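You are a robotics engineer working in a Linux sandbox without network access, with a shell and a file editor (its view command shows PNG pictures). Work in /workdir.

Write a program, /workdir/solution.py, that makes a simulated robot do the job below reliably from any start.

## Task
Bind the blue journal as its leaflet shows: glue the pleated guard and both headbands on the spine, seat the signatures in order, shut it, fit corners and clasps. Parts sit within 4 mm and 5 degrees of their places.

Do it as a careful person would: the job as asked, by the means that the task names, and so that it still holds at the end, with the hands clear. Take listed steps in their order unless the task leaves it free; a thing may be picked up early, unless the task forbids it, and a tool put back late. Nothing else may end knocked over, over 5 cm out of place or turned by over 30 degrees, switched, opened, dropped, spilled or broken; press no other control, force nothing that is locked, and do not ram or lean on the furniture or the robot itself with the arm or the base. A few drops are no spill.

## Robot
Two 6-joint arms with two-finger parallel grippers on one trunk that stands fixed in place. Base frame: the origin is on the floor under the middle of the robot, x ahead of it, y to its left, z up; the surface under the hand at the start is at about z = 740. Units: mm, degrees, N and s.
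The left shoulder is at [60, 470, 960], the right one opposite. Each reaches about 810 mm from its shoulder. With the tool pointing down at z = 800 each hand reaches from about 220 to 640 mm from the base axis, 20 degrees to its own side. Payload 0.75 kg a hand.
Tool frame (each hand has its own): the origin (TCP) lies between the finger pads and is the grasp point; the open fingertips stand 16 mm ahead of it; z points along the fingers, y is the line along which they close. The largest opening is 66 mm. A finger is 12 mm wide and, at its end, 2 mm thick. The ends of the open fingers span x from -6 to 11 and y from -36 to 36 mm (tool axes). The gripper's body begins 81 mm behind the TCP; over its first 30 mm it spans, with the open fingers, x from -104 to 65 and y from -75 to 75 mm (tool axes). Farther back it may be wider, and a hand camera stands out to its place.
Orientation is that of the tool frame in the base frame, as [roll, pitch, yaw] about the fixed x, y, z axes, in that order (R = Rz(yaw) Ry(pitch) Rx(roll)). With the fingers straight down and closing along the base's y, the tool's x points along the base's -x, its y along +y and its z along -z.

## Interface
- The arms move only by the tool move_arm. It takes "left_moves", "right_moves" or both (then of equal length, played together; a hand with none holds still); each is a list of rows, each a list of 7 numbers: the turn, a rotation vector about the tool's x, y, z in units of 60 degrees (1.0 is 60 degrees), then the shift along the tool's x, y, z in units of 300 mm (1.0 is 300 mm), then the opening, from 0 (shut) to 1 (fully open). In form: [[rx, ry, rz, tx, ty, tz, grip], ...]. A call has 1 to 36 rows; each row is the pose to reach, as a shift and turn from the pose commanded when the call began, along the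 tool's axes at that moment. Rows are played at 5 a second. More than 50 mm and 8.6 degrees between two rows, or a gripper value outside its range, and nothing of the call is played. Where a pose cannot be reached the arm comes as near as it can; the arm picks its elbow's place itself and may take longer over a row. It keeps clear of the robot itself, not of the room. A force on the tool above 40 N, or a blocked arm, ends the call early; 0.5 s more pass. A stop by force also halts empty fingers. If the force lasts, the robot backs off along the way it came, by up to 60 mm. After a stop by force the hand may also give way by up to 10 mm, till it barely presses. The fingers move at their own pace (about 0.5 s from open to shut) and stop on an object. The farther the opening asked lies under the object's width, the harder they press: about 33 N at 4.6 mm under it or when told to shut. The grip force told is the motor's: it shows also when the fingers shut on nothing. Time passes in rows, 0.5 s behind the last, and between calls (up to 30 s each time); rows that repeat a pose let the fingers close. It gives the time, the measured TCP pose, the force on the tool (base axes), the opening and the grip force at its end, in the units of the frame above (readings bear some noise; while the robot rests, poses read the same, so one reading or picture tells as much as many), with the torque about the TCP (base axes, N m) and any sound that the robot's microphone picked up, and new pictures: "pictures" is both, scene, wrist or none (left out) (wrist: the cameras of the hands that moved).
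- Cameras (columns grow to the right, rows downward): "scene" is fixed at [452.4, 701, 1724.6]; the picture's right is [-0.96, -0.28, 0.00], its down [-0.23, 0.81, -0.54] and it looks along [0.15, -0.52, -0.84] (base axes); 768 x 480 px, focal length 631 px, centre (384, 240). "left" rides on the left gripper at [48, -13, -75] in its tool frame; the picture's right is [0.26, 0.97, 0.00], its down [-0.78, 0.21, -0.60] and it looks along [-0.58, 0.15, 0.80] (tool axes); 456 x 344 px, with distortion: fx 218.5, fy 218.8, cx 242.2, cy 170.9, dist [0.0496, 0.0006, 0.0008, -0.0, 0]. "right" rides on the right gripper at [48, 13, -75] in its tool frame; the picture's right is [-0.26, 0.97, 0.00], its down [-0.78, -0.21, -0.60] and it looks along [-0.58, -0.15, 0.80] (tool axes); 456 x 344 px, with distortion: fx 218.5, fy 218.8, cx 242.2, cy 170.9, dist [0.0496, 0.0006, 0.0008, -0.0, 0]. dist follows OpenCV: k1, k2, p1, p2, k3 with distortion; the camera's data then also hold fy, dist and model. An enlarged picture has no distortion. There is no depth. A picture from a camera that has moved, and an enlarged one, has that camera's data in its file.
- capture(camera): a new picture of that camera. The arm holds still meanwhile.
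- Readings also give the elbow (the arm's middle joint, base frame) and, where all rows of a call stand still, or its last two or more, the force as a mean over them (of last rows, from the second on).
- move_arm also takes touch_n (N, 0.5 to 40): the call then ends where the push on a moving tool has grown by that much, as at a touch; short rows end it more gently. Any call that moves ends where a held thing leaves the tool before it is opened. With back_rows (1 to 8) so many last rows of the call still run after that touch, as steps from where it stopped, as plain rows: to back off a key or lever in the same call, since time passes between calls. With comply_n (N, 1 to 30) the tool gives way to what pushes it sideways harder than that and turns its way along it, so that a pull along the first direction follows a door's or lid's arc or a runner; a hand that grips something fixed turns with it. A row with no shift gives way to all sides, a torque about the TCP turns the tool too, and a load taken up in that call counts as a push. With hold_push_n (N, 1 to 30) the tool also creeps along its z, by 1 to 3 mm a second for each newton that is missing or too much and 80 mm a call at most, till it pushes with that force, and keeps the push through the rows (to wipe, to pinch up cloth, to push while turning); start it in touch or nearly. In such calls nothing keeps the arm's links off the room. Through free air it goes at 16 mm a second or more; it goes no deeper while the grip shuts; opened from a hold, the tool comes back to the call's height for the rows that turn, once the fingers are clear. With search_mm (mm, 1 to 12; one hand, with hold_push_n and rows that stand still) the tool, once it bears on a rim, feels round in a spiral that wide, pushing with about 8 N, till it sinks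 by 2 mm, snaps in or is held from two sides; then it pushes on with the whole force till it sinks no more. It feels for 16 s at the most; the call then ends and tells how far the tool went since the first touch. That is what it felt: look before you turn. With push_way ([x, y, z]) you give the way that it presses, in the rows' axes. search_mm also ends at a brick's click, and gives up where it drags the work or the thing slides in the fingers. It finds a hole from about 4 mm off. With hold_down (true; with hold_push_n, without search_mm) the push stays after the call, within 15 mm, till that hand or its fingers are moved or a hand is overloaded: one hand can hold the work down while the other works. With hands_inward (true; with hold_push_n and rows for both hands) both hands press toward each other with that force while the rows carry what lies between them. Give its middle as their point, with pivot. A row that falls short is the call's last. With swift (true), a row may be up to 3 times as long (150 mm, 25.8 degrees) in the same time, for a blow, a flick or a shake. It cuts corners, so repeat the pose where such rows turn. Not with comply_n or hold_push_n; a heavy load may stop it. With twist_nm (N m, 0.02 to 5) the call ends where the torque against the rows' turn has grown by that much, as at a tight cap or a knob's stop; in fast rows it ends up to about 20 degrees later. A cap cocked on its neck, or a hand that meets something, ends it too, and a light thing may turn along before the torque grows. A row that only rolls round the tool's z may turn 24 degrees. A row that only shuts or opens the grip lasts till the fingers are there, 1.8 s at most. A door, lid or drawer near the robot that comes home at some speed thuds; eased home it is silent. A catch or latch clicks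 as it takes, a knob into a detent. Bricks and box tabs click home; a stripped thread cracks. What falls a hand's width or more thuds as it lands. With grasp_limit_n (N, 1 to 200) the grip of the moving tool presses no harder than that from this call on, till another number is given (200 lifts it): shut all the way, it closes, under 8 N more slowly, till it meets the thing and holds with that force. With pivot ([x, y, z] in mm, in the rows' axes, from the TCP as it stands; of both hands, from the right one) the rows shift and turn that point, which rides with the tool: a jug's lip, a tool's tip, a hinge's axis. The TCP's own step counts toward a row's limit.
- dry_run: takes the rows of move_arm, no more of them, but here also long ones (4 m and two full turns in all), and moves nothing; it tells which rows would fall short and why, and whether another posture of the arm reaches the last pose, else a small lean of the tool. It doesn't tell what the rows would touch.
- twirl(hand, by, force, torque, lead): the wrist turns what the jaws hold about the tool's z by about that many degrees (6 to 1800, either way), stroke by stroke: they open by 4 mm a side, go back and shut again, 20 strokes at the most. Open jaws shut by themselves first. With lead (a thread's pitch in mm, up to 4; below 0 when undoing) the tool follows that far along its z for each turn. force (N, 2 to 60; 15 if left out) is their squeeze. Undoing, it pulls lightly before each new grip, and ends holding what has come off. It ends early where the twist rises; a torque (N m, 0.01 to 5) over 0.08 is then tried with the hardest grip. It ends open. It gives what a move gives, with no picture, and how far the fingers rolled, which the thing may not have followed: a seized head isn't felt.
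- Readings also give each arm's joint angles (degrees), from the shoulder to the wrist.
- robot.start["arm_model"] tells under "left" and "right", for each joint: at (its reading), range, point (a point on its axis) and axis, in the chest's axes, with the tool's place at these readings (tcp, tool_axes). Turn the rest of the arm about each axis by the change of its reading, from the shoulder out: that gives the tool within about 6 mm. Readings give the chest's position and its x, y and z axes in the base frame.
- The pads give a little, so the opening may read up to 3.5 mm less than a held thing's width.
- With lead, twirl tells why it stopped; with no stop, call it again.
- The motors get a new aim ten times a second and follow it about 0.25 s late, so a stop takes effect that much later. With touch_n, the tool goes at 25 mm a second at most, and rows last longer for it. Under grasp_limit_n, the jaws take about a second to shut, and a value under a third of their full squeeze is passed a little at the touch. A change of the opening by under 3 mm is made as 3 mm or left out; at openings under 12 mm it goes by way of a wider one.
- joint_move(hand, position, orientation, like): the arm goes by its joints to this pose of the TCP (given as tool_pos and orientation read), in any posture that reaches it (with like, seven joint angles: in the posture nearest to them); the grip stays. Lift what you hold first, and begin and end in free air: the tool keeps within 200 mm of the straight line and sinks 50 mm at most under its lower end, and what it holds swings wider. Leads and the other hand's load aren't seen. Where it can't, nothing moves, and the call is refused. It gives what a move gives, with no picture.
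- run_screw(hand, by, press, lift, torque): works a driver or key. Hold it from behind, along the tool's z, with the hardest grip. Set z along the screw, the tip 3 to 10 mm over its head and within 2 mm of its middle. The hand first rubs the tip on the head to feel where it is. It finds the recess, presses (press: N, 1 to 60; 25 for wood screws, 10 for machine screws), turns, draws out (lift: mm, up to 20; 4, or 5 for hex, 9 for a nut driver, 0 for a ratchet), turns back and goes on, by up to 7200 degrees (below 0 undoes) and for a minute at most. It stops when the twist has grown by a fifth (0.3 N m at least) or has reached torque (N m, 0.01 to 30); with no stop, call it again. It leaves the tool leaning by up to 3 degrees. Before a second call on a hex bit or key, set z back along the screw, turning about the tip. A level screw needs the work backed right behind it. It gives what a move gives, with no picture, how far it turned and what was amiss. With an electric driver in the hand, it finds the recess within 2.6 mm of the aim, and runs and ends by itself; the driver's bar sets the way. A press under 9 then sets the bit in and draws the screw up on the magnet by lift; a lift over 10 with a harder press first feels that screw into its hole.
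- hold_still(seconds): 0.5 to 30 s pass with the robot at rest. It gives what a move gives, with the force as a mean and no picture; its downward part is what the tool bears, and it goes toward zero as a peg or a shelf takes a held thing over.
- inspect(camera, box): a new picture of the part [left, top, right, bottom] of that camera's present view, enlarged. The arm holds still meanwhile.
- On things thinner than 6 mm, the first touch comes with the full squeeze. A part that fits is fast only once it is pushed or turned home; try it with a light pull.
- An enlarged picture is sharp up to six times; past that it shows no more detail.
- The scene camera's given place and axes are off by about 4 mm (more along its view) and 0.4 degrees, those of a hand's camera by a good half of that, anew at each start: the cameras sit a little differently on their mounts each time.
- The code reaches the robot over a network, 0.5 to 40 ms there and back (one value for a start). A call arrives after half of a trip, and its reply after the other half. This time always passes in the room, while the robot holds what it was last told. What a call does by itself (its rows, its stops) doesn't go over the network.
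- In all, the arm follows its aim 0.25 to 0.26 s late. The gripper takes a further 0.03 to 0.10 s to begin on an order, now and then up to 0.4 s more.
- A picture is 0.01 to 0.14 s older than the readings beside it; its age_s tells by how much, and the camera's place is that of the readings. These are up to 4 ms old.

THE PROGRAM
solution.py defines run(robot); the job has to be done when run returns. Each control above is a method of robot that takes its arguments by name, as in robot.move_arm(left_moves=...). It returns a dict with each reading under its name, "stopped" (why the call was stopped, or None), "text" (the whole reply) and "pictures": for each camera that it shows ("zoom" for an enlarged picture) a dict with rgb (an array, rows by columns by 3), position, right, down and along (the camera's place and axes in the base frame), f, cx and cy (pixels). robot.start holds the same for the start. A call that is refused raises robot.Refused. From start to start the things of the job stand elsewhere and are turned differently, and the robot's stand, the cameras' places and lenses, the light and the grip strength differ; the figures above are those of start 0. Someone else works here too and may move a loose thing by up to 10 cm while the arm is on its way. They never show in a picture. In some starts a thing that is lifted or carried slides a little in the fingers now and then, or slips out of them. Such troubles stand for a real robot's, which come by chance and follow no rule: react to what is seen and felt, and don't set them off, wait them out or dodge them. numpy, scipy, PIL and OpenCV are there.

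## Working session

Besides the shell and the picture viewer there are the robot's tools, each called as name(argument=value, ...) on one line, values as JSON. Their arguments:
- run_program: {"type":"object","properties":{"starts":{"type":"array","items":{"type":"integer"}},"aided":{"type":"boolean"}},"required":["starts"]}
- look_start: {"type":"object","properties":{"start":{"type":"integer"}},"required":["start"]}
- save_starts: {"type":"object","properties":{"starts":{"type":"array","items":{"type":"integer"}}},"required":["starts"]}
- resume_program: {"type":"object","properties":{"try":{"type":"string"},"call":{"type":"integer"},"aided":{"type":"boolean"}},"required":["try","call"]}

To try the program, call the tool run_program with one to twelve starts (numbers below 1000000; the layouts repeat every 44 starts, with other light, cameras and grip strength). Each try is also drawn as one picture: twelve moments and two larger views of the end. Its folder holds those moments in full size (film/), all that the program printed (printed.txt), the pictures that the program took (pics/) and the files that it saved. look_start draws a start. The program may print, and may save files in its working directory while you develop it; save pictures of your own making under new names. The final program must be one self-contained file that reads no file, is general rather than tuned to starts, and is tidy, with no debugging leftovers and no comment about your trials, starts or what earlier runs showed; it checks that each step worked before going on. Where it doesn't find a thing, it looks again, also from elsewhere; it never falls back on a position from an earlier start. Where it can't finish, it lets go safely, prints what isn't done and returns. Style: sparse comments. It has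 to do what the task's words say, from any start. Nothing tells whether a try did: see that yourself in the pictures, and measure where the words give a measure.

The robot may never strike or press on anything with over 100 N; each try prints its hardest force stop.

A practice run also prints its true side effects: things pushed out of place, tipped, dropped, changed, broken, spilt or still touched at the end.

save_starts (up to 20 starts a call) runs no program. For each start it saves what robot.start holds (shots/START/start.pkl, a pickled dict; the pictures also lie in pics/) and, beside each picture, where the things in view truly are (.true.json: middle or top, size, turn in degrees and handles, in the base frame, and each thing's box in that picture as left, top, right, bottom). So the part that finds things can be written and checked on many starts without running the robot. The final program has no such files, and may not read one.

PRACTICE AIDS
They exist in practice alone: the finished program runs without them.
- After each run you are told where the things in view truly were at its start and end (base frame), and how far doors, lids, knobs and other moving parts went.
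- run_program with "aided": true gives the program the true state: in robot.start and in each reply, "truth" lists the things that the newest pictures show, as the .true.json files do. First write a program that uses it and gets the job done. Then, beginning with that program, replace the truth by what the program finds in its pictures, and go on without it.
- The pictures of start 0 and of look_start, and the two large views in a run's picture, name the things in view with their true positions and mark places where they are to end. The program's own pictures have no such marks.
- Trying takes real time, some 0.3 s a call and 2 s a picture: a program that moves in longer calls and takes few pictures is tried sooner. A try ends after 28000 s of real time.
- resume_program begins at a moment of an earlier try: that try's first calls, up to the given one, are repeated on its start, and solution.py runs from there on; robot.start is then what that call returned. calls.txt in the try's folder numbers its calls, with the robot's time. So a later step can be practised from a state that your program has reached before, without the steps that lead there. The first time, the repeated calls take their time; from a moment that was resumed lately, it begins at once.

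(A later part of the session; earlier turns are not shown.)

View /workdir/v/m.png

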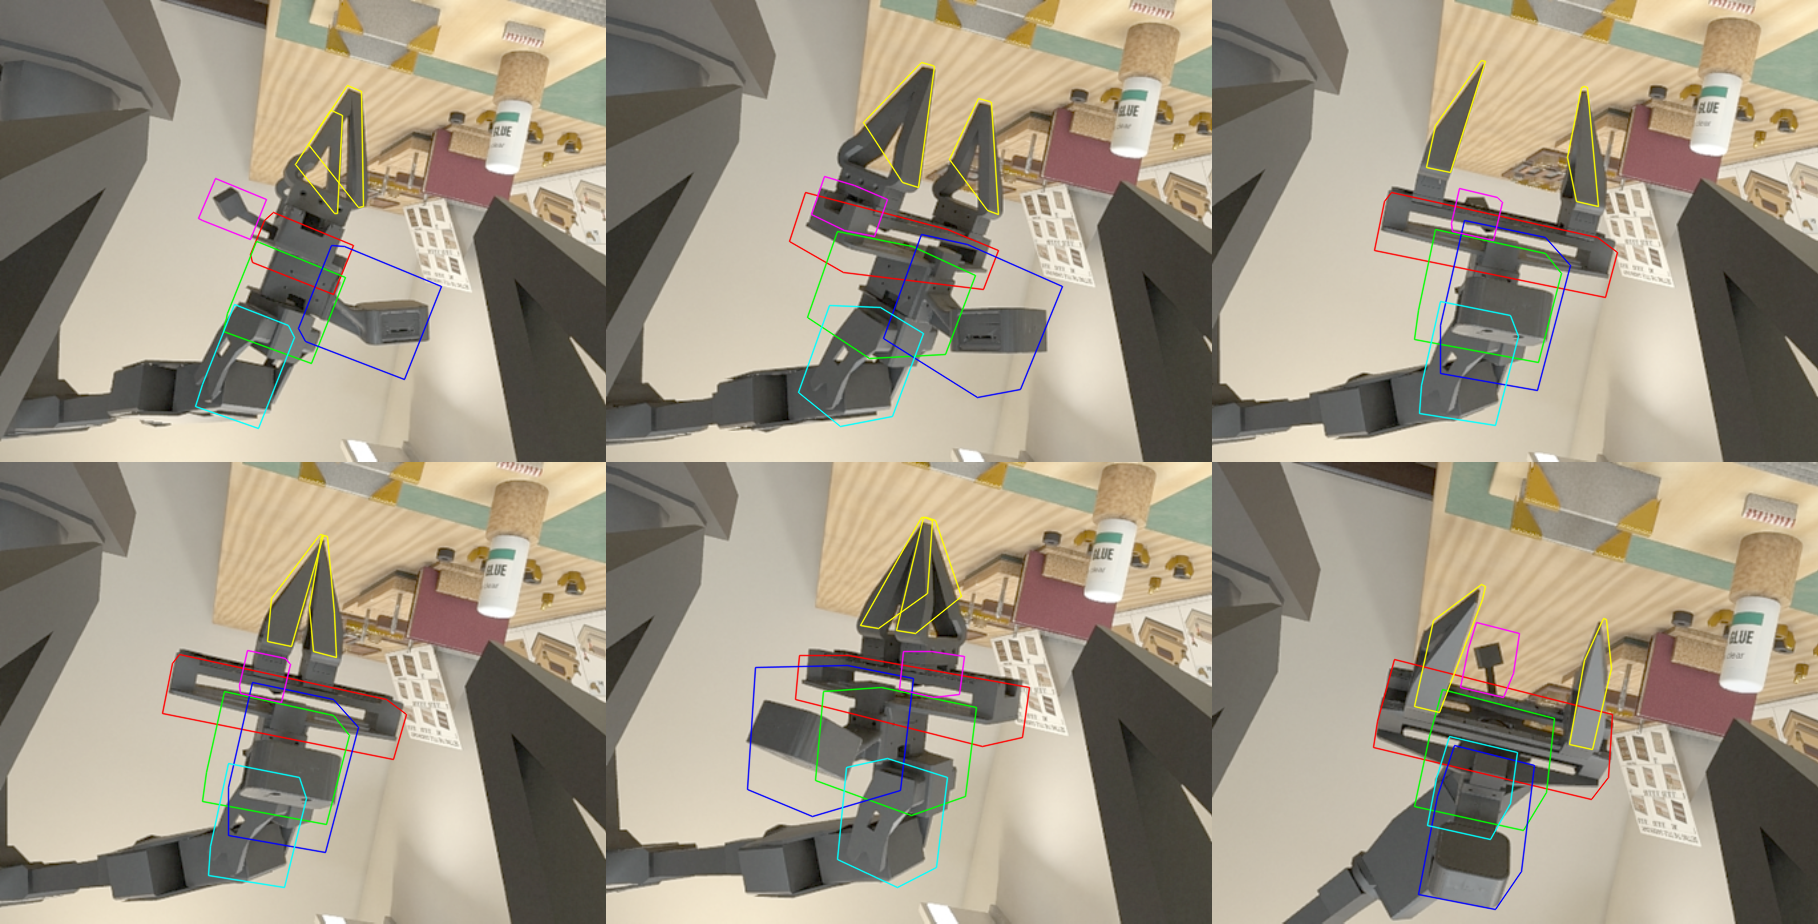

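```bash
cd /workdir && ls && wc -l src/*.py *.py && cat build.sh
```

```text
__pycache__
base0.py
build.sh
cal.pkl
dbg.py
dev.py
e.py
fing.pkl
fitp.py
fm.pkl
kin.py
mont.py
o.txt
pics
runs
shots
show.py
solution.py
src
start0
t1.py
t10.py
t11.py
t12.py
t13.py
t14.py
t15.py
t16.py
t17.py
t18.py
t19.py
t2.py
t20.py
t3.py
t4.py
t5.py
t6.py
t7.py
t8.py
t9.py
v
    63 src/a_geom.py
   338 src/b_fit.py
    32 src/c_models.py
    41 src/d_kin.py
   195 src/e_hand.py
    30 base0.py
    68 dbg.py
    31 dev.py
    11 e.py
    45 fitp.py
    28 kin.py
    11 mont.py
    10 show.py
   748 solution.py
    16 t1.py
    18 t10.py
    28 t11.py
     4 t12.py
    26 t13.py
    11 t14.py
    60 t15.py
    11 t16.py
    13 t17.py
    37 t18.py
    24 t19.py
    12 t2.py
    10 t20.py
    67 t3.py
    19 t4.py
    19 t5.py
     7 t6.py
    24 t7.py
    28 t8.py
    17 t9.py
  2102 total
#!/bin/bash
cd /workdir; cat src/[a-y]_*.py "$@" > solution.py; python3 -m py_compile solution.py
```

```bash
cd /workdir && cat src/a_geom.py src/b_fit.py src/c_models.py
```

```text
import cv2
import numpy as np
from scipy.spatial import ConvexHull
from scipy.spatial.transform import Rotation

X, Y, Z = np.eye(3)
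DOWN = np.diag([-1.0, 1.0, -1.0])


def rot(v):
    return cv2.Rodrigues(np.radians(np.asarray(v, float)))[0]


def rotvec(R):
    return Rotation.from_matrix(R).as_rotvec(degrees=True)


def pose(p=(0, 0, 0), R=None):
    T = np.eye(4)
    T[:3, 3] = p
    if R is not None:
        T[:3, :3] = R
    return T


def inv(T):
    return pose(-T[:3, :3].T @ T[:3, 3], T[:3, :3].T)


def apply(T, p):
    return np.asarray(p, float) @ T[:3, :3].T + T[:3, 3]


def unit(v):
    return v / (np.linalg.norm(v, axis=-1, keepdims=True) + 1e-12)


def nudge(T, d):
    """T shifted by d[:3] (mm) and turned about its own origin by d[3:] (degrees), both in base axes."""
    return pose(T[:3, 3] + d[:3], rot(d[3:]) @ T[:3, :3])


def gap_between(A, B):
    """The nudge that takes B to A."""
    return np.r_[A[:3, 3] - B[:3, 3], rotvec(A[:3, :3] @ B[:3, :3].T)]


def spread(mm, deg):
    return np.diag(np.r_[np.broadcast_to(mm, 3), np.broadcast_to(deg, 3)].astype(float) ** 2)


def lever(r):
    """How points at r from an origin move with a nudge."""
    r = np.radians(np.asarray(r, float))
    J = np.zeros(r.shape[:-1] + (3, 6))
    J[..., :3] = np.eye(3)
    J[..., 3], J[..., 4], J[..., 5] = np.cross(X, r), np.cross(Y, r), np.cross(Z, r)
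    return J


def carry(r):
    """How a nudge of one frame shows in a frame fixed to it at r."""
    return np.vstack([lever(r), np.eye(6)[3:]])


# ---------------------------------------------------------------- matching models to pictures

COLOUR = dict(cream=(232, 210, 180), lining=(215, 195, 170), navy=(58, 56, 95), brown=(140, 85, 58),
              green=(70, 125, 75), wood=(205, 160, 105), block=(190, 135, 85), mat=(85, 110, 85),
              grey=(115, 105, 95), steel=(135, 125, 115), brass=(205, 150, 35), black=(28, 25, 22),
              paper=(190, 165, 125), stripe=(200, 125, 115), cloth=(165, 145, 125), white=(225, 215, 205),
              cork=(165, 110, 65), red=(165, 45, 45), yellow=(195, 160, 45), blue=(45, 85, 150),
              purple=(90, 50, 130), ink=(120, 105, 90))
STUFF = list(COLOUR)
TONE = np.array([[1 / 3, 1 / 3, 1 / 3], [0.6, 0.6, -1.2], [1.3, -1.3, 0]], np.float32)


def tone(rgb):
    """Log brightness, yellowness and redness."""
    return np.log(np.asarray(rgb, np.float32) + 14) @ TONE.T


STUFF_TONE = tone(list(COLOUR.values()))


class Shape:
    """A union of convex solids, each given as (points, stuff[, weight of its edges])."""

    def __init__(self, solids, step=0.5):
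        planes, pts, dirs, order, weight = [], [], [], [], []
        for solid in solids:
            corners, w = np.asarray(solid[0], float), solid[2] if len(solid) > 2 else 1.0
            hull = ConvexHull(corners)
            eq = hull.equations
            planes.append(eq[np.unique(eq.round(3) + 0.0, axis=0, return_index=True)[1]])
            for i, (tri, beside) in enumerate(zip(hull.simplices, hull.neighbors)):
                for k, j in enumerate(beside):
                    if w and j > i and eq[i, :3] @ eq[j, :3] < 0.999:
                        a, b = corners[np.delete(tri, k)]
                        n = max(int(np.linalg.norm(b - a) / step), 1)
                        pts.append(a + np.outer((np.arange(n) + 0.5) / n, b - a))
                        dirs.append(np.tile((b - a) / n, (n, 1)))
                        order.append(np.arange(n) - n // 2)
                        weight.append(np.full(n, w))
        most = max(map(len, planes))
        self.planes = np.array([np.vstack([p] + [p[:1]] * (most - len(p))) for p in planes], np.float32)
        self.stuff = np.array([STUFF.index(s[1]) for s in solids])
        self.corners = np.vstack([s[0] for s in solids])
        self.low, self.high = self.corners.min(0), self.corners.max(0)
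        self.pts, self.dirs = (np.vstack(a) if a else np.zeros((0, 3)) for a in (pts, dirs))
        self.order, self.weight = (np.concatenate(a) if a else np.zeros(0) for a in (order, weight))

    def cast(self, eye, rays):
        """Distance, normal and stuff of the first hit of each ray."""
        depth, normal, stuff = np.full(len(rays), np.inf), np.zeros((len(rays), 3)), np.full(len(rays), -1)
        safe = np.where(np.abs(rays) < 1e-9, 1e-9, rays)
        a, b = (self.low - 0.1 - eye) / safe, (self.high + 0.1 - eye) / safe
        near = np.flatnonzero(np.maximum(a, b).min(1) > np.maximum(np.minimum(a, b).max(1), 0))
        if len(near):
            faces = self.planes.transpose(1, 0, 2)
            slope = faces[..., :3] @ rays[near].T.astype(np.float32) + np.float32(1e-12)
            t = -(faces[..., :3] @ eye + faces[..., 3]).astype(np.float32)[..., None] / slope
            entry = np.where(slope < 0, t, -np.inf)
            first = entry.max(0)
            first[(first > np.where(slope > 0, t, np.inf).min(0)) | (first < 0)] = np.inf
            k, i = first.argmin(0), np.arange(len(near))
            depth[near], stuff[near] = first[k, i], self.stuff[k]
            normal[near] = self.planes[k, entry[:, k, i].argmax(0), :3]
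        return depth, normal, stuff


class Frame:
    """Something with a pose: its own, or one relative to a parent."""

    def __init__(self, T=None, parent=None):
        self.parent, self.local = parent, np.eye(4)
        if T is not None:
            self.T = T

    @property
    def T(self):
        return self.local if self.parent is None else self.parent.T @ self.local

    @T.setter
    def T(self, T):
        self.local = T if self.parent is None else inv(self.parent.T) @ T

    @property
    def p(self):
        return self.T[:3, 3]

    @property
    def R(self):
        return self.T[:3, :3]

    def attach(self, parent):
        T = self.T
        self.parent = parent
        self.T = T

    def rides(self, other):
        return self is other or (self.parent is not None and self.parent.rides(other))


class Body(Frame):
    def __init__(self, name, shape, T=None, parent=None):
        super().__init__(T, parent)
        self.name, self.shape = name, shape


class View:
    """A picture without distortion, taken from a camera frame."""

    def __init__(self, picture, camera):
        self.camera, self.f = camera, picture['f']
        self.centre = np.array([picture['cx'], picture['cy']]) - 0.5
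        self.rgb = np.ascontiguousarray(picture['rgb'])
        self.size = np.array(self.rgb.shape[1::-1])
        self.smooth = cv2.GaussianBlur(self.rgb.astype(np.float32), (0, 0), 0.8)
        self.maps = {}

    def project(self, p):
        v = apply(inv(self.camera.T), p)
        return self.centre + self.f * v[..., :2] / np.maximum(v[..., 2:], 1e-3), v[..., 2]

    def rays(self, uv):
        xy = (np.asarray(uv, float) - self.centre) / self.f
        return unit(np.concatenate([xy, np.ones_like(xy[..., :1])], -1)) @ self.camera.R.T

    def on_plane(self, uv, z):
        d = self.rays(uv)
        return self.camera.p + d * (z - self.camera.p[2]) / d[..., 2:]

    def inside(self, uv, margin=0):
        return ((uv >= margin) & (uv <= self.size - 1 - margin)).all(-1)

    def sample(self, uv):
        uv = uv.astype(np.float32)
        return cv2.remap(self.smooth, uv[..., 0], uv[..., 1], cv2.INTER_LINEAR, borderMode=cv2.BORDER_REPLICATE)

    def cast(self, bodies, uv):
        rays, n = self.rays(uv), len(uv)
        depth, normal, stuff, owner = np.full(n, np.inf), np.zeros((n, 3)), np.full(n, -1), np.full(n, -1)
        for i, body in enumerate(bodies):
            T = body.T
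            d, m, s = body.shape.cast(apply(inv(T), self.camera.p), rays @ T[:3, :3])
            hit = d < depth
            depth[hit], normal[hit], stuff[hit], owner[hit] = d[hit], m[hit] @ T[:3, :3].T, s[hit], i
        return depth, normal, stuff, owner

    def motion(self, p, body, frame):
        """How the picture of a body's points moves with a nudge of the frame."""
        sign = float(body.rides(frame)) - float(self.camera.rides(frame))
        if not sign:
            return np.zeros((len(p), 2, 6))
        R = self.camera.R
        v = (p - self.camera.p) @ R
        flow = (R.T[:2] - v[:, :2, None] / v[:, 2:, None] * R[:, 2]) * (self.f / v[:, 2, None, None])
        return sign * flow @ lever(p - frame.p)

    def response(self, direction, change, blur):
        """A half-size map of how near each pixel is to an edge of that direction and change of tone."""
        if 'slope' not in self.maps:
            small = tone(cv2.resize(self.smooth, tuple(self.size // 2), interpolation=cv2.INTER_AREA))
            self.maps['slope'] = [cv2.Scharr(small, -1, a, 1 - a, scale=1 / 16) for a in (1, 0)]
        key = (direction, change)
        if key not in self.maps:
            gx, gy = self.maps['slope']
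            c, s = np.float32(np.cos(direction * np.pi / 8)), np.float32(np.sin(direction * np.pi / 8))
            self.maps[key] = edge_score(c * gx + s * gy, c * gy - s * gx, unit(np.float32(change)) * 0.9)
        if key + (blur,) not in self.maps:
            wide = cv2.dilate(self.maps[key], np.ones((2 * (blur // 2) + 1,) * 2, np.uint8))
            self.maps[key + (blur,)] = cv2.GaussianBlur(wide, (0, 0), 0.4 + blur / 2)
        return self.maps[key + (blur,)]


def edge_score(across, along, change):
    """0 to 1 for gradients of tone; change is the expected direction, as long as it is certain."""
    a2, b2 = np.einsum('...i,...i', across, across), np.einsum('...i,...i', along, along)
    a = np.sqrt(a2) + 1e-6
    sure = np.sqrt(np.einsum('...i,...i', change, change)) + 1e-6
    agree = np.clip(np.einsum('...i,...i', across, change) / (a * sure) * 1.2 + 0.25, 0, 1)
    return (a2 / (a2 + 0.015) * (a2 / (a2 + 2 * b2 + 1e-6)) * (1 - sure + sure * agree)).astype(np.float32)


class Edges:
    """Points on the edges of a body that a view should show."""

    def __init__(self, view, body, world, most=260, margin=4):
        self.view, self.body = view, body
        shape, T = body.shape, body.T
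        p = apply(T, shape.pts)
        uv, z = view.project(p)
        i = np.flatnonzero((z > 20) & view.inside(uv, margin))
        step = view.project(p[i] + shape.dirs[i] @ T[:3, :3].T)[0] - uv[i]
        length = np.linalg.norm(step, axis=1) + 1e-6
        self.spacing = max(3.0, length.sum() / (4 * most))
        keep = shape.order[i] % np.maximum(np.round(self.spacing / length), 1) == 0
        i, normal = i[keep], unit(step[keep])[:, ::-1] * [1, -1]
        far = np.linalg.norm(p[i] - view.camera.p, axis=1)
        keep = view.cast([body], uv[i])[0] > far - 0.25
        i, normal, far = i[keep], normal[keep], far[keep]
        bodies = [body] + [b for b in world if b is not body]
        hits = view.cast(bodies, np.vstack([uv[i] - 1.3 * normal, uv[i] + 1.3 * normal]))
        depth, faces, stuff, owner = (a.reshape((2, len(i)) + a.shape[1:]) for a in hits)
        depth = np.minimum(depth, 1e4)
        crease = np.einsum('ij,ij->i', faces[0], faces[1]) < 0.8
        jump = np.abs(depth[0] - depth[1]) > 3 + 12 * far / view.f
        differs = stuff[0] != stuff[1]
        hidden = ((owner > 0) & (depth < far - 0.5 - 3 * far / view.f)).any(0)
        keep = (crease | jump | differs) & ~hidden & (owner == 0).any(0)
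        tones = STUFF_TONE[stuff] + np.log(0.62 + 0.38 * np.maximum(faces[..., 2], -0.3))[..., None] * X
        change = np.where((stuff >= 0).all(0)[:, None], tones[1] - tones[0], 0)
        change[(stuff == STUFF.index('brass')).any(0) & (stuff != STUFF.index('black')).all(0), 0] *= 0.2
        black = stuff == STUFF.index('black')
        change[black[0] ^ black[1]] = np.where(black[0], 2.0, -2.0)[black[0] ^ black[1], None] * X
        size = np.linalg.norm(change, axis=1, keepdims=True)
        keep &= ~black.all(0)
        i = i[keep]
        self.local, self.normal = shape.pts[i], normal[keep]
        self.change = (unit(change) * np.clip((size - 0.3) / 0.4, 0, 0.95))[keep].astype(np.float32)
        self.weight = shape.weight[i] * np.where(differs, 1, 0.5)[keep]
        self.n = len(i)

    def points(self):
        return apply(self.body.T, self.local)

    def measure(self, reach):
        """Finds the likeliest edges along each normal."""
        view, t = self.view, np.arange(-reach - 2, reach + 3)
        self.uv = view.project(self.points())[0]
        line = self.uv[:, None] + t[:, None] * self.normal[:, None]
        side = 1.5 * (self.normal[:, ::-1] * [1, -1])[:, None]
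        a, mid, b = (view.sample(line + k * side) for k in (-1, 0, 1))
        rgb = (a + mid + b) / 3
        across = (rgb[:, 2:] - rgb[:, :-2]) / (rgb[:, 1:-1] + 14) @ TONE.T
        along = ((b - a) / (rgb + 14))[:, 1:-1] @ TONE.T / 1.5
        score = edge_score(1.6 * across, 1.6 * along, self.change[:, None]) * view.inside(line[:, 1:-1], 1)
        level = cv2.blur(rgb, (7, 1))[:, 1:-1]
        steep = np.linalg.norm((rgb[:, 2:] - rgb[:, :-2]) / (level.mean(-1, keepdims=True) + 200) @ TONE.T, axis=-1)
        lo, top, hi = steep[:, :-2], steep[:, 1:-1], steep[:, 2:]
        score = np.where((top >= lo) & (top > hi), score[:, 1:-1], 0)
        place = t[2:-2] + np.clip(0.5 * (hi - lo) / np.maximum(2 * top - lo - hi, 1e-9), -0.5, 0.5)
        best = np.argsort(-score, 1)[:, :6]
        self.place, self.score = np.take_along_axis(place, best, 1), np.take_along_axis(score, best, 1)

    def match(self, width):
        """Offsets to the measured edges and how far each is to be trusted."""
        moved = np.einsum('ij,ij->i', self.view.project(self.points())[0] - self.uv, self.normal)
        off = self.place - moved[:, None]
        w = self.score ** 2 * np.exp(-0.5 * (off / width) ** 2)
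        total = w.sum(1)
        return (w * off).sum(1) / (total + 1e-9), total / (total + 0.08)


def outline(views, bodies, world, most=260, margin=4):
    found = (Edges(v, b, world, most, margin) for v in views for b in bodies)
    return [e for e in found if e.n > 2]


def search(views, bodies, world, frame, cov, tries=1500, rounds=4):
    """Moves the frame, within cov, to where the edges of the bodies lie on edges in the views."""
    rng = np.random.default_rng(0)
    parts = []
    for e in outline(views, bodies, world, 130):
        p = e.points()
        J = e.view.motion(p, e.body, frame)
        if J.any():
            turn = np.round(np.arctan2(e.normal[:, 1], e.normal[:, 0]) * 8 / np.pi).astype(int) % 16
            sure = np.linalg.norm(e.change, axis=1, keepdims=True) > 0.45
            change = (np.round(1.2 * unit(e.change)) * sure * np.where(turn < 8, 1, -1)[:, None]).astype(int)
            kinds, kind = np.unique(np.c_[turn % 8, change], axis=0, return_inverse=True)
            parts.append((e, e.view.project(p)[0] / 2, J / 2, kinds, kind.ravel()))
    if not parts:
        return 0.0
    total = sum(part[0].weight.sum() for part in parts)
    precision = np.linalg.inv(cov + 1e-9 * np.eye(6))
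    root = np.linalg.cholesky(cov + 1e-9 * np.eye(6))
    seeds = np.zeros((1, 6))
    for k in range(rounds):
        scale = 0.42 ** k
        d = seeds[rng.integers(len(seeds), size=tries)] + scale * rng.normal(size=(tries, 6)) @ root.T
        d[:len(seeds)] = seeds
        score = np.zeros(tries)
        for e, uv, J, kinds, kind in parts:
            blur = int(np.clip(0.22 * scale * np.sqrt(((J @ root) ** 2).sum((1, 2)).mean()), 1, 6))
            maps = np.array([e.view.response(a[0], tuple(a[1:]), blur) for a in kinds])
            h, w = maps.shape[1:]
            at = (uv.reshape(-1, 1).astype(np.float32) + J.reshape(-1, 6).astype(np.float32) @ d.T.astype(np.float32))
            u, v = (at[0::2] + 0.25).astype(np.int32), (at[1::2] + 0.25).astype(np.int32)
            seen = (u >= 0) & (u < w) & (v >= 0) & (v < h)
            score += e.weight @ np.where(seen, maps.ravel()[(kind[:, None] * h + v) * w * seen + u * seen], 0.2)
        score = score / total - 0.004 * np.einsum('ij,jk,ik->i', d, precision, d)
        order = np.argsort(-score)
        seeds = d[order[:30 if k == 0 else 10]]
    frame.T = nudge(frame.T, seeds[0])
    return score[order[0]]


def refine(views, bodies, world, priors, widths=(4, 2, 1.2), noise=0.7):
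    """Fits the frames in priors {frame: (pose, covariance)}; gives their covariances and each body's share of found edges."""
    frames = list(priors)
    means = [T if f.parent is None else inv(f.parent.T) @ T for f, (T, _) in priors.items()]
    base = np.zeros((6 * len(frames),) * 2)
    for k, f in enumerate(frames):
        base[6 * k:6 * k + 6, 6 * k:6 * k + 6] = np.linalg.inv(priors[f][1] + 1e-8 * np.eye(6))
    info, edges = base, []
    for stage, width in enumerate(widths):
        if stage != 1 or width > 2.5:
            edges = outline(views, bodies, world)
            for e in edges:
                e.measure(int(2.5 * width + 3))
        for _ in range(4):
            pull = [gap_between(T if f.parent is None else f.parent.T @ T, f.T) for f, T in zip(frames, means)]
            info, push = base.copy(), base @ np.concatenate(pull)
            for e in edges:
                off, trust = e.match(width)
                p = e.points()
                J = np.hstack([np.einsum('ij,ijk->ik', e.normal, e.view.motion(p, e.body, f)) for f in frames])
                w = trust * e.weight * min(e.spacing / 25, 1) / max(noise, width / 2) ** 2
                info += J.T @ (J * w[:, None])
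                push += J.T @ (w * off)
            step = np.linalg.solve(info, push).reshape(-1, 6)
            for f, d in zip(frames, step):
                f.T = nudge(f.T, d)
    cov = np.linalg.inv(info)
    return Fit({f: cov[6 * k:6 * k + 6, 6 * k:6 * k + 6] for k, f in enumerate(frames)}, edges)


class Fit:
    def __init__(self, cov, edges):
        self.cov, self.edges = cov, edges

    def share(self, bodies=None, view=None):
        """The part of the expected edges that was found, and their length in pixels."""
        got = total = 0.0
        for e in self.edges:
            if (bodies is None or e.body in bodies) and view in (None, e.view):
                got += (e.weight * e.match(1.0)[1]).sum() * e.spacing
                total += e.weight.sum() * e.spacing
        return got / (total + 1e-9), total


# ---------------------------------------------------------------- the parts (mm)

def box(x, y, z):
    return np.array([(a, b, c) for a in span(x) for b in span(y) for c in span(z)], float)


def span(a):
    return (-a, a) if np.isscalar(a) else a


def prism(profile, axis, ends):
    return np.array([np.insert(np.array(p, float), axis, e) for p in profile for e in span(ends)])


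def board_shape(label):
    """The hinge is the x axis; the open board lies along +y with its inner face at z = 0."""
    solids = [(box(85, (0, 112), (-4, 0)), 'navy'), (box(80.3, (3, 107.5), (0, 0.1)), 'cream')]
    solids += [(box((x - 11, x + 11), (90.5, 112.3), (-4.3, 0.3)), 'brown') for x in (-32, 32)]
    if label:
        solids.append((box(33.2, (25.1, 75), (0.1, 0.2)), 'green', 0.5))
    return Shape(solids, 1)


SPINE = Shape([(box(85, 23, (-4, 0)), 'navy'), (box(83.4, 21.1, (0, 0.1)), 'lining')], 1)
FRONT, BACK = board_shape(True), board_shape(False)
BLADE = np.array([(8.7, -0.1, 16), (-1, -0.1, 16), (8.7, 2.15, 16), (-1, 2.15, 16), (18, 4.5, -30), (18, 22.3, -30),
                  (-26.6, 7.05, -55), (-26.6, 22, -55)])
HEEL = np.array([(x, y, z) for x, z in ((16, -30), (27.5, -46), (27.5, -53), (20, -59), (20, -81), (-24, -81), (-24, -52))
                 for y in (1.6 - z / 10, 26)])
FINGERS = [Shape([(BLADE * [1, way, 1], 'black'), (HEEL * [1, way, 1], 'black', 0)]) for way in (1, -1)]
```

```bash
cd /workdir && cat src/d_kin.py src/e_hand.py dbg.py
```

```text
# ---------------------------------------------------------------- arm kinematics

UPPER, CRANK, FORE, REACH = 305.8, 11.22, 300.0, 199.7
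SIDE = {'left': 1, 'right': -1}


def shoulder(side):
    return np.array([60.0, 470.0 * side, 960.0])


def forward(side, q):
    """The tool's pose, and its nudge per degree of each of the six joints."""
    s = shoulder(side)
    waist = rot(-side * q[0] * Z)
    elbow = s + waist @ rot((q[1] + CRANK) * Y)[:, 2] * UPPER
    fore = waist @ rot((q[1] + q[2]) * Y)
    wrist = elbow + fore[:, 2] * FORE
    rolled = fore @ rot(-side * q[3] * Z)
    R = rolled @ rot(q[4] * Y) @ rot(-side * q[5] * Z)
    p = wrist + R[:, 2] * REACH
    axes = np.array([-side * Z, waist[:, 1], waist[:, 1], -side * fore[:, 2], rolled[:, 1], -side * R[:, 2]])
    arms = np.radians(p - np.array([s, s, elbow, wrist, wrist, wrist]))
    return pose(p, R), np.c_[np.cross(axes, arms), axes].T


def stretch(side, T):
    return np.linalg.norm(T[:3, 3] - T[:3, 2] * REACH - shoulder(side))


def inverse(side, T):
    d = T[:3, 3] - T[:3, 2] * REACH - shoulder(side)
    r = min(np.linalg.norm(d), UPPER + FORE - 0.01)
    around, fall = np.degrees([np.arctan2(d[1], d[0]), np.arccos(d[2] / np.linalg.norm(d))])
    a, b = np.degrees(np.arccos([(UPPER ** 2 + r * r - FORE ** 2) / (2 * UPPER * r),
                                 (FORE ** 2 + r * r - UPPER ** 2) / (2 * FORE * r)]))
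    M = (rot(around * Z) @ rot((fall + b) * Y)).T @ T[:3, :3]
    roll, bend, spin = np.degrees([np.arctan2(M[1, 2], M[0, 2]), np.arccos(np.clip(M[2, 2], -1, 1)),
                                   np.arctan2(M[2, 1], -M[2, 0])])
    return np.array([-side * around, fall - a - CRANK, a + b + CRANK, -side * roll, bend, -side * spin])


# ---------------------------------------------------------------- one arm with its camera

HUB = np.array([450.0, 0.0, 800.0])
DRIFT = spread(0.8, 0.2)
SAG = np.array([0, -1.25, -0.45, 0, 0, 0])
FRICTION = np.array([0.18, 0.85, 0.15, 0.08, 0.08, 0.2])
SLACK = np.array([0.03, 0.1, 0.05, 0.05, 0.05, 0.05])
STIFFNESS = np.radians([43, 265, 227, 10, 37, 10])
LOWEST, HIGHEST = np.array([-170, -90, 5, -165, 12, -170]), np.array([170, 68, 170, 165, 122, 170])


class Trouble(Exception):
    pass


def picture_pose(picture):
    axes = np.array([picture['right'], picture['down'], picture['along']]).T
    return pose(picture['position'], Rotation.from_matrix(axes).as_matrix())


def between(A, B, t):
    return nudge(A, t * gap_between(B, A))


class Hand:
    """Keeps the tool's true pose from the motor readings and a running calibration."""

    def __init__(self, robot, name):
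        self.robot, self.name, self.side = robot, name, SIDE[name]
        self.tool = Frame()
        self.camera = Frame(parent=self.tool)
        self.fingers = [Body('finger', shape, parent=self.tool) for shape in FINGERS]
        # Joint offsets, error of the base, and what neither explains.
        self.state = np.zeros(18)
        self.cov = np.zeros((18, 18))
        self.cov[:6, :6] = np.diag(np.square([2.0, 1.0, 1.0, 4.0, 2.0, 3.0]))
        self.cov[6:12, 6:12], self.cov[12:, 12:] = spread(7, 0.5), DRIFT
        self.trim = np.zeros(6)
        self.q, self.grip, self.aim, self.held = None, 1.0, None, None
        self.read(robot.start)
        self.camera.local = inv(self.told) @ picture_pose(robot.start['pictures'][name])

    def read(self, reply):
        get = lambda key: np.array(reply[f'{self.name}_{key}'], float)
        self.reply, self.force, self.gap = reply, get('force'), float(get('finger_gap'))
        self.moment, self.squeeze = get('moment'), float(get('gripper_force'))
        self.told = pose(get('tool_pos'), Rotation.from_euler('xyz', get('orientation'), degrees=True).as_matrix())
        q = np.delete(get('joint angles'), 2)
        T, J = forward(self.side, q)
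        q = q + np.linalg.solve(J.T @ J + np.eye(6), J.T @ gap_between(self.told, T))
        if self.q is not None:
            moved = np.abs(q - self.q).max()
            keep = np.exp(-moved / 25 - 0.03 * (moved > 0.08))
            self.state[12:] *= keep
            self.cov[12:] *= keep
            self.cov[:, 12:] *= keep
            self.cov[12:, 12:] += (1 - keep ** 2) * DRIFT
        self.q = q
        self.tool.T = self.true_pose(q)
        for finger, way in zip(self.fingers, (1, -1)):
            finger.local = pose(way * self.gap / 2 * Y)

    def base(self):
        return nudge(pose(HUB), self.state[6:12]) @ pose(-HUB)

    def true_pose(self, q):
        return nudge(self.base() @ forward(self.side, q + self.state[:6])[0], self.state[12:])

    def joints_for(self, T):
        return inverse(self.side, inv(self.base()) @ nudge(T, -self.state[12:])) - self.state[:6]

    def ease(self, T):
        """How far a pose is from the ends of the arm's reach, in mm or degrees; below 0 it can't be reached."""
        q = self.joints_for(T)
        return min(598 - stretch(self.side, inv(self.base()) @ T), 2 * (q - LOWEST).min(), 2 * (HIGHEST - q).min())

    def sensitivity(self):
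        return np.hstack([forward(self.side, self.q + self.state[:6])[1], carry(self.tool.p - HUB), np.eye(6)])

    def prior(self):
        H = self.sensitivity()
        return self.true_pose(self.q), H @ self.cov @ H.T

    def learn(self, T, cov):
        """Takes over a pose of the tool that was fitted from self.prior()."""
        H, before = self.sensitivity(), self.prior()[1]
        gain = self.cov @ H.T @ np.linalg.inv(before)
        for _ in range(3):
            self.state += gain @ gap_between(T, self.true_pose(self.q))
        self.cov = self.cov - gain @ (before - cov) @ gain.T
        self.tool.T = self.true_pose(self.q)

    def anchor(self):
        """Makes the commanded pose a known one; only in free air."""
        self.order = self.q + SAG
        self.aim = forward(self.side, self.order)[0]
        angles = Rotation.from_matrix(self.aim[:3, :3]).as_euler('xyz', degrees=True)
        self.read(self.robot.joint_move(hand=self.name, position=self.aim[:3, 3].tolist(), orientation=angles.tolist(),
                                        like=np.insert(self.order, 2, 0).tolist()))

    def play(self, orders, **options):
        """Sends joint commands as rows; False if the robot ended the call early."""
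        if self.aim is None:
            self.anchor()
        poses, last = [], self.order
        for order in orders:
            d = gap_between(forward(self.side, order)[0], forward(self.side, last)[0])
            n = int(max(np.linalg.norm(d[:3]) / 42, np.linalg.norm(d[3:]) / 7.5, np.abs(order - last).max() / 9)) + 1
            poses += [forward(self.side, last + (order - last) * (k + 1) / n)[0] for k in range(n)]
            last = order
        for part in np.array_split(np.array(poses), (len(poses) + 21) // 22):
            steps = inv(self.aim) @ part
            rows = [[*(rotvec(D[:3, :3]) / 60).tolist(), *(D[:3, 3] / 300).tolist(), float(self.grip)] for D in steps]
            self.read(self.robot.move_arm(**{self.name + '_moves': rows}, **options))
            self.aim, self.order = part[-1], last
            if self.reply['stopped'] or 'out of reach' in self.reply['text']:
                self.order = self.q + SAG
                self.aim = forward(self.side, self.order)[0]
                return False
        return True

    def follow(self, path, rest=0, trim=0, **options):
        """Goes through joint angles, leading each joint by what its friction holds back."""
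        if self.aim is None:
            self.anchor()
        last, lead, orders = self.q, self.order - self.q - self.trim, []
        self.trim = self.trim + trim
        for q in path:
            going = np.abs(q - last) > SLACK
            lead = np.where(going, SAG + np.sign(q - last) * FRICTION, lead)
            last = np.where(going, q, last)
            orders.append(last + lead + self.trim)
        return self.play(orders + orders[-1:] * rest, **options)

    def creep(self, T, start=None, step=4.0, watch=None):
        """To T on a straight line in short steps, each correcting the last; watch may end it by returning True."""
        start = self.tool.T if start is None else start
        d = gap_between(T, start)
        n = int(max(np.linalg.norm(d[:3]) / step, np.linalg.norm(d[3:]) / 3) - 1e-6) + 1
        miss = 0
        for k in range(n):
            goal = self.joints_for(between(start, T, (k + 1) / n))
            if not self.follow([goal], trim=miss):
                return False
            miss = 0.5 * np.clip(goal - self.q, -0.5, 0.5)
            if watch and watch(between(start, T, (k + 1) / n)):
                return False
        return True

    def swing(self, T, speed=30):
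        """To T by the joints."""
        goal, d = self.joints_for(T), gap_between(T, self.tool.T)
        n = int(max(np.linalg.norm(d[:3]) / speed, np.abs(goal - self.q).max() / 6)) + 2
        t = np.linspace(0, 1, n + 1)[1:]
        return self.follow(self.q + np.outer(0.5 * t + 0.5 * t * t * (3 - 2 * t), goal - self.q), rest=1, trim=-self.trim)

    def line(self, T, speed=15, start=None, **options):
        """To T on a straight line."""
        start = self.tool.T if start is None else start
        d = gap_between(T, start)
        n = int(max(np.linalg.norm(d[:3]) / speed, np.linalg.norm(d[3:]) / 5)) + 1
        return self.follow([self.joints_for(between(start, T, (k + 1) / n)) for k in range(n)], **options)

    def jaws(self, gap, **options):
        self.grip = float(np.clip(gap / 66, 0, 1))
        if self.aim is None:
            self.anchor()
        return self.play([self.order] * 2, **options)

    def find_mount(self):
        """Finds how the camera sits on the hand from the outline of the fingers."""
        prior = self.camera.T, spread(2.5, 0.25)
        views = [self.picture()] + [self.picture(apply(f.T, box(14, 14, (0, 16)))) for f in self.fingers]
        search(views[:1], self.fingers, self.fingers, self.camera, prior[1])
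        return refine(views, self.fingers, self.fingers, {self.camera: prior}).share()[0]

    def picture(self, points=None, margin=8):
        """An enlarged view that holds the points, or the whole view."""
        given = self.robot.start['pictures'][self.name]
        return zoomed(self.robot, self.name, given, self.camera, points, margin)


def zoomed(robot, name, given, camera, points, margin):
    size = np.array(given['rgb'].shape[1::-1], float)
    middle, half = size / 2, size / 2
    if points is not None:
        v = apply(inv(camera.T), points)
        uv = np.array([given['cx'], given['cy']]) + given['f'] * v[:, :2] / np.maximum(v[:, 2:], 20)
        low, high = np.clip(uv.min(0) - margin, 0, size), np.clip(uv.max(0) + margin, 0, size)
        half = size / 2 * np.clip(((high - low) / size).max(), 1 / 6, 1)
        middle = np.clip((low + high) / 2, half, size - half)
    box_ = [int(round(a)) for a in (*(middle - half), *(middle + half))]
    return View(robot.inspect(camera=name, box=box_)['pictures']['zoom'], camera)


import pickle, time
from PIL import Image
np.set_printoptions(precision=2,suppress=True,linewidth=170)
LOG=[]
def keep(name,v,hand=None,**k):
    LOG.append(dict(name=name,pic=dict(rgb=v.rgb,f=v.f,cx=v.centre[0]+.5,cy=v.centre[1]+.5),cam=v.camera.T.copy(),tool=hand and hand.tool.T.copy(),gap=hand and hand.gap,q=hand and hand.q,hand=hand and hand.name,**k))
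def dump(): pickle.dump(LOG,open('log.pkl','wb'))
def caseW(c):
    sp=Body('spine',SPINE,pose(c));return [sp,Body('f',FRONT,sp.T@pose([0,23,0]),sp),Body('b',BACK,sp.T@pose([0,-23,0],rot(180*Z)),sp)]
def truecase(robot):
    T={t['name']:t for t in robot.start['truth']}
    return np.array(T['case back board']['pivot'])+[0,23,0] if 'case back board' in T else np.array(T['case front board']['pivot'])-[0,23,0]
def localise(h,W,world=None,tag=''):
    world=world or W
    v=h.picture();T0,cov=h.prior();best=None
    for k in range(3):
        h.tool.T=T0
        if k or np.trace(cov[:3,:3])>9:
            search([v],W,world,h.tool,cov*(1+k),tries=3000);search([v],W,world,h.tool,spread(2,.7))
        f=refine([v],W,world,{h.tool:(T0,cov)})
        if best is None or f.share()[0]>best[0]: best=(f.share()[0],h.tool.T,f.cov[h.tool])
        if best[0]>.7: break
    print('loc',tag,h.name,round(best[0],2),gap_between(best[1],T0))
    if best[0]>.5: h.learn(best[1],best[2])
    else: h.tool.T=T0
    keep('loc'+tag,v,h);return v
def aimed(h,target,dist,yaw,lean=0,up=12):
    R=rot(yaw*Z)@rot(-lean*Y)@DOWN
    d=h.camera.local[:3,:3]@unit(np.array([0,-np.tan(np.radians(up)),1]))
    return pose(np.array(target)-R@(h.camera.local[:3,3]+d*dist),R)
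def lean(L,yaw=0): return rot(yaw*Z)@rot(-L*Y)@DOWN
def low(h): return min(apply(f.T,BLADE[:4]*[1,s,1])[:,2].min() for f,s in zip(h.fingers,(1,-1)))
def radial(h,p):
    d=np.array(p)-shoulder(h.side);return np.degrees(np.arctan2(d[1],d[0]))
def go(h,T,speed=30):
    if h.ease(T)<0: print('!! ease',h.name,round(h.ease(T),1),T[:3,3])
    if not h.swing(T,speed): print('!! swing stopped',h.reply['stopped'],h.reply['text'][-200:])
def park(h): go(h,pose([300,h.side*330,1000],lean(0,-h.side*20)))
def setup(robot,which=('left','right')):
    c=truecase(robot);W=caseW(c);H={n:Hand(robot,n) for n in('left','right')}
    for h in H.values():
        h.find_mount();park(h)
    for n in which:
        h=H[n];t=c+[0,h.side*50,0];y=radial(h,t)
        for yaw,dist in((y*.5,300),(y,220),(y*.2,250)):
            for L in range(10,70,5):
                T=aimed(h,t,dist,yaw,L)
                if h.ease(T)>10: break
            go(h,T);localise(h,W,W+h.fingers)
        park(h)
    return c,W,H['left'],H['right']
def truth(robot,name=None):
    T=robot.capture(camera='scene')['truth']
    return [t for t in T if name is None or name in t['name']]
def snap(robot,name,p,r=60,cam='scene',h=None):
    if h: v=h.picture(np.array(p)+box(r,r,r/2))
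    else:
        g=robot.start['pictures']['scene'];v=zoomed(robot,'scene',g,Frame(picture_pose(g)),np.array(p)+box(r,r,r/2),4)
    keep(name,v,h);return v
def lowest(T): return min(apply(T,box((-104,65),75,(-111,-81)))[:,2].min(),apply(T,box(10,36,16))[:,2].min())
def view_at(h,t,dist,yaw,L,floor,up=14):
    for k in range(30):
        T=aimed(h,t,dist,yaw,L,up)
        if lowest(T)>floor and h.ease(T)>3: go(h,T);return True
        dist+=8
    print('!! no view',t,yaw,L);return False
```

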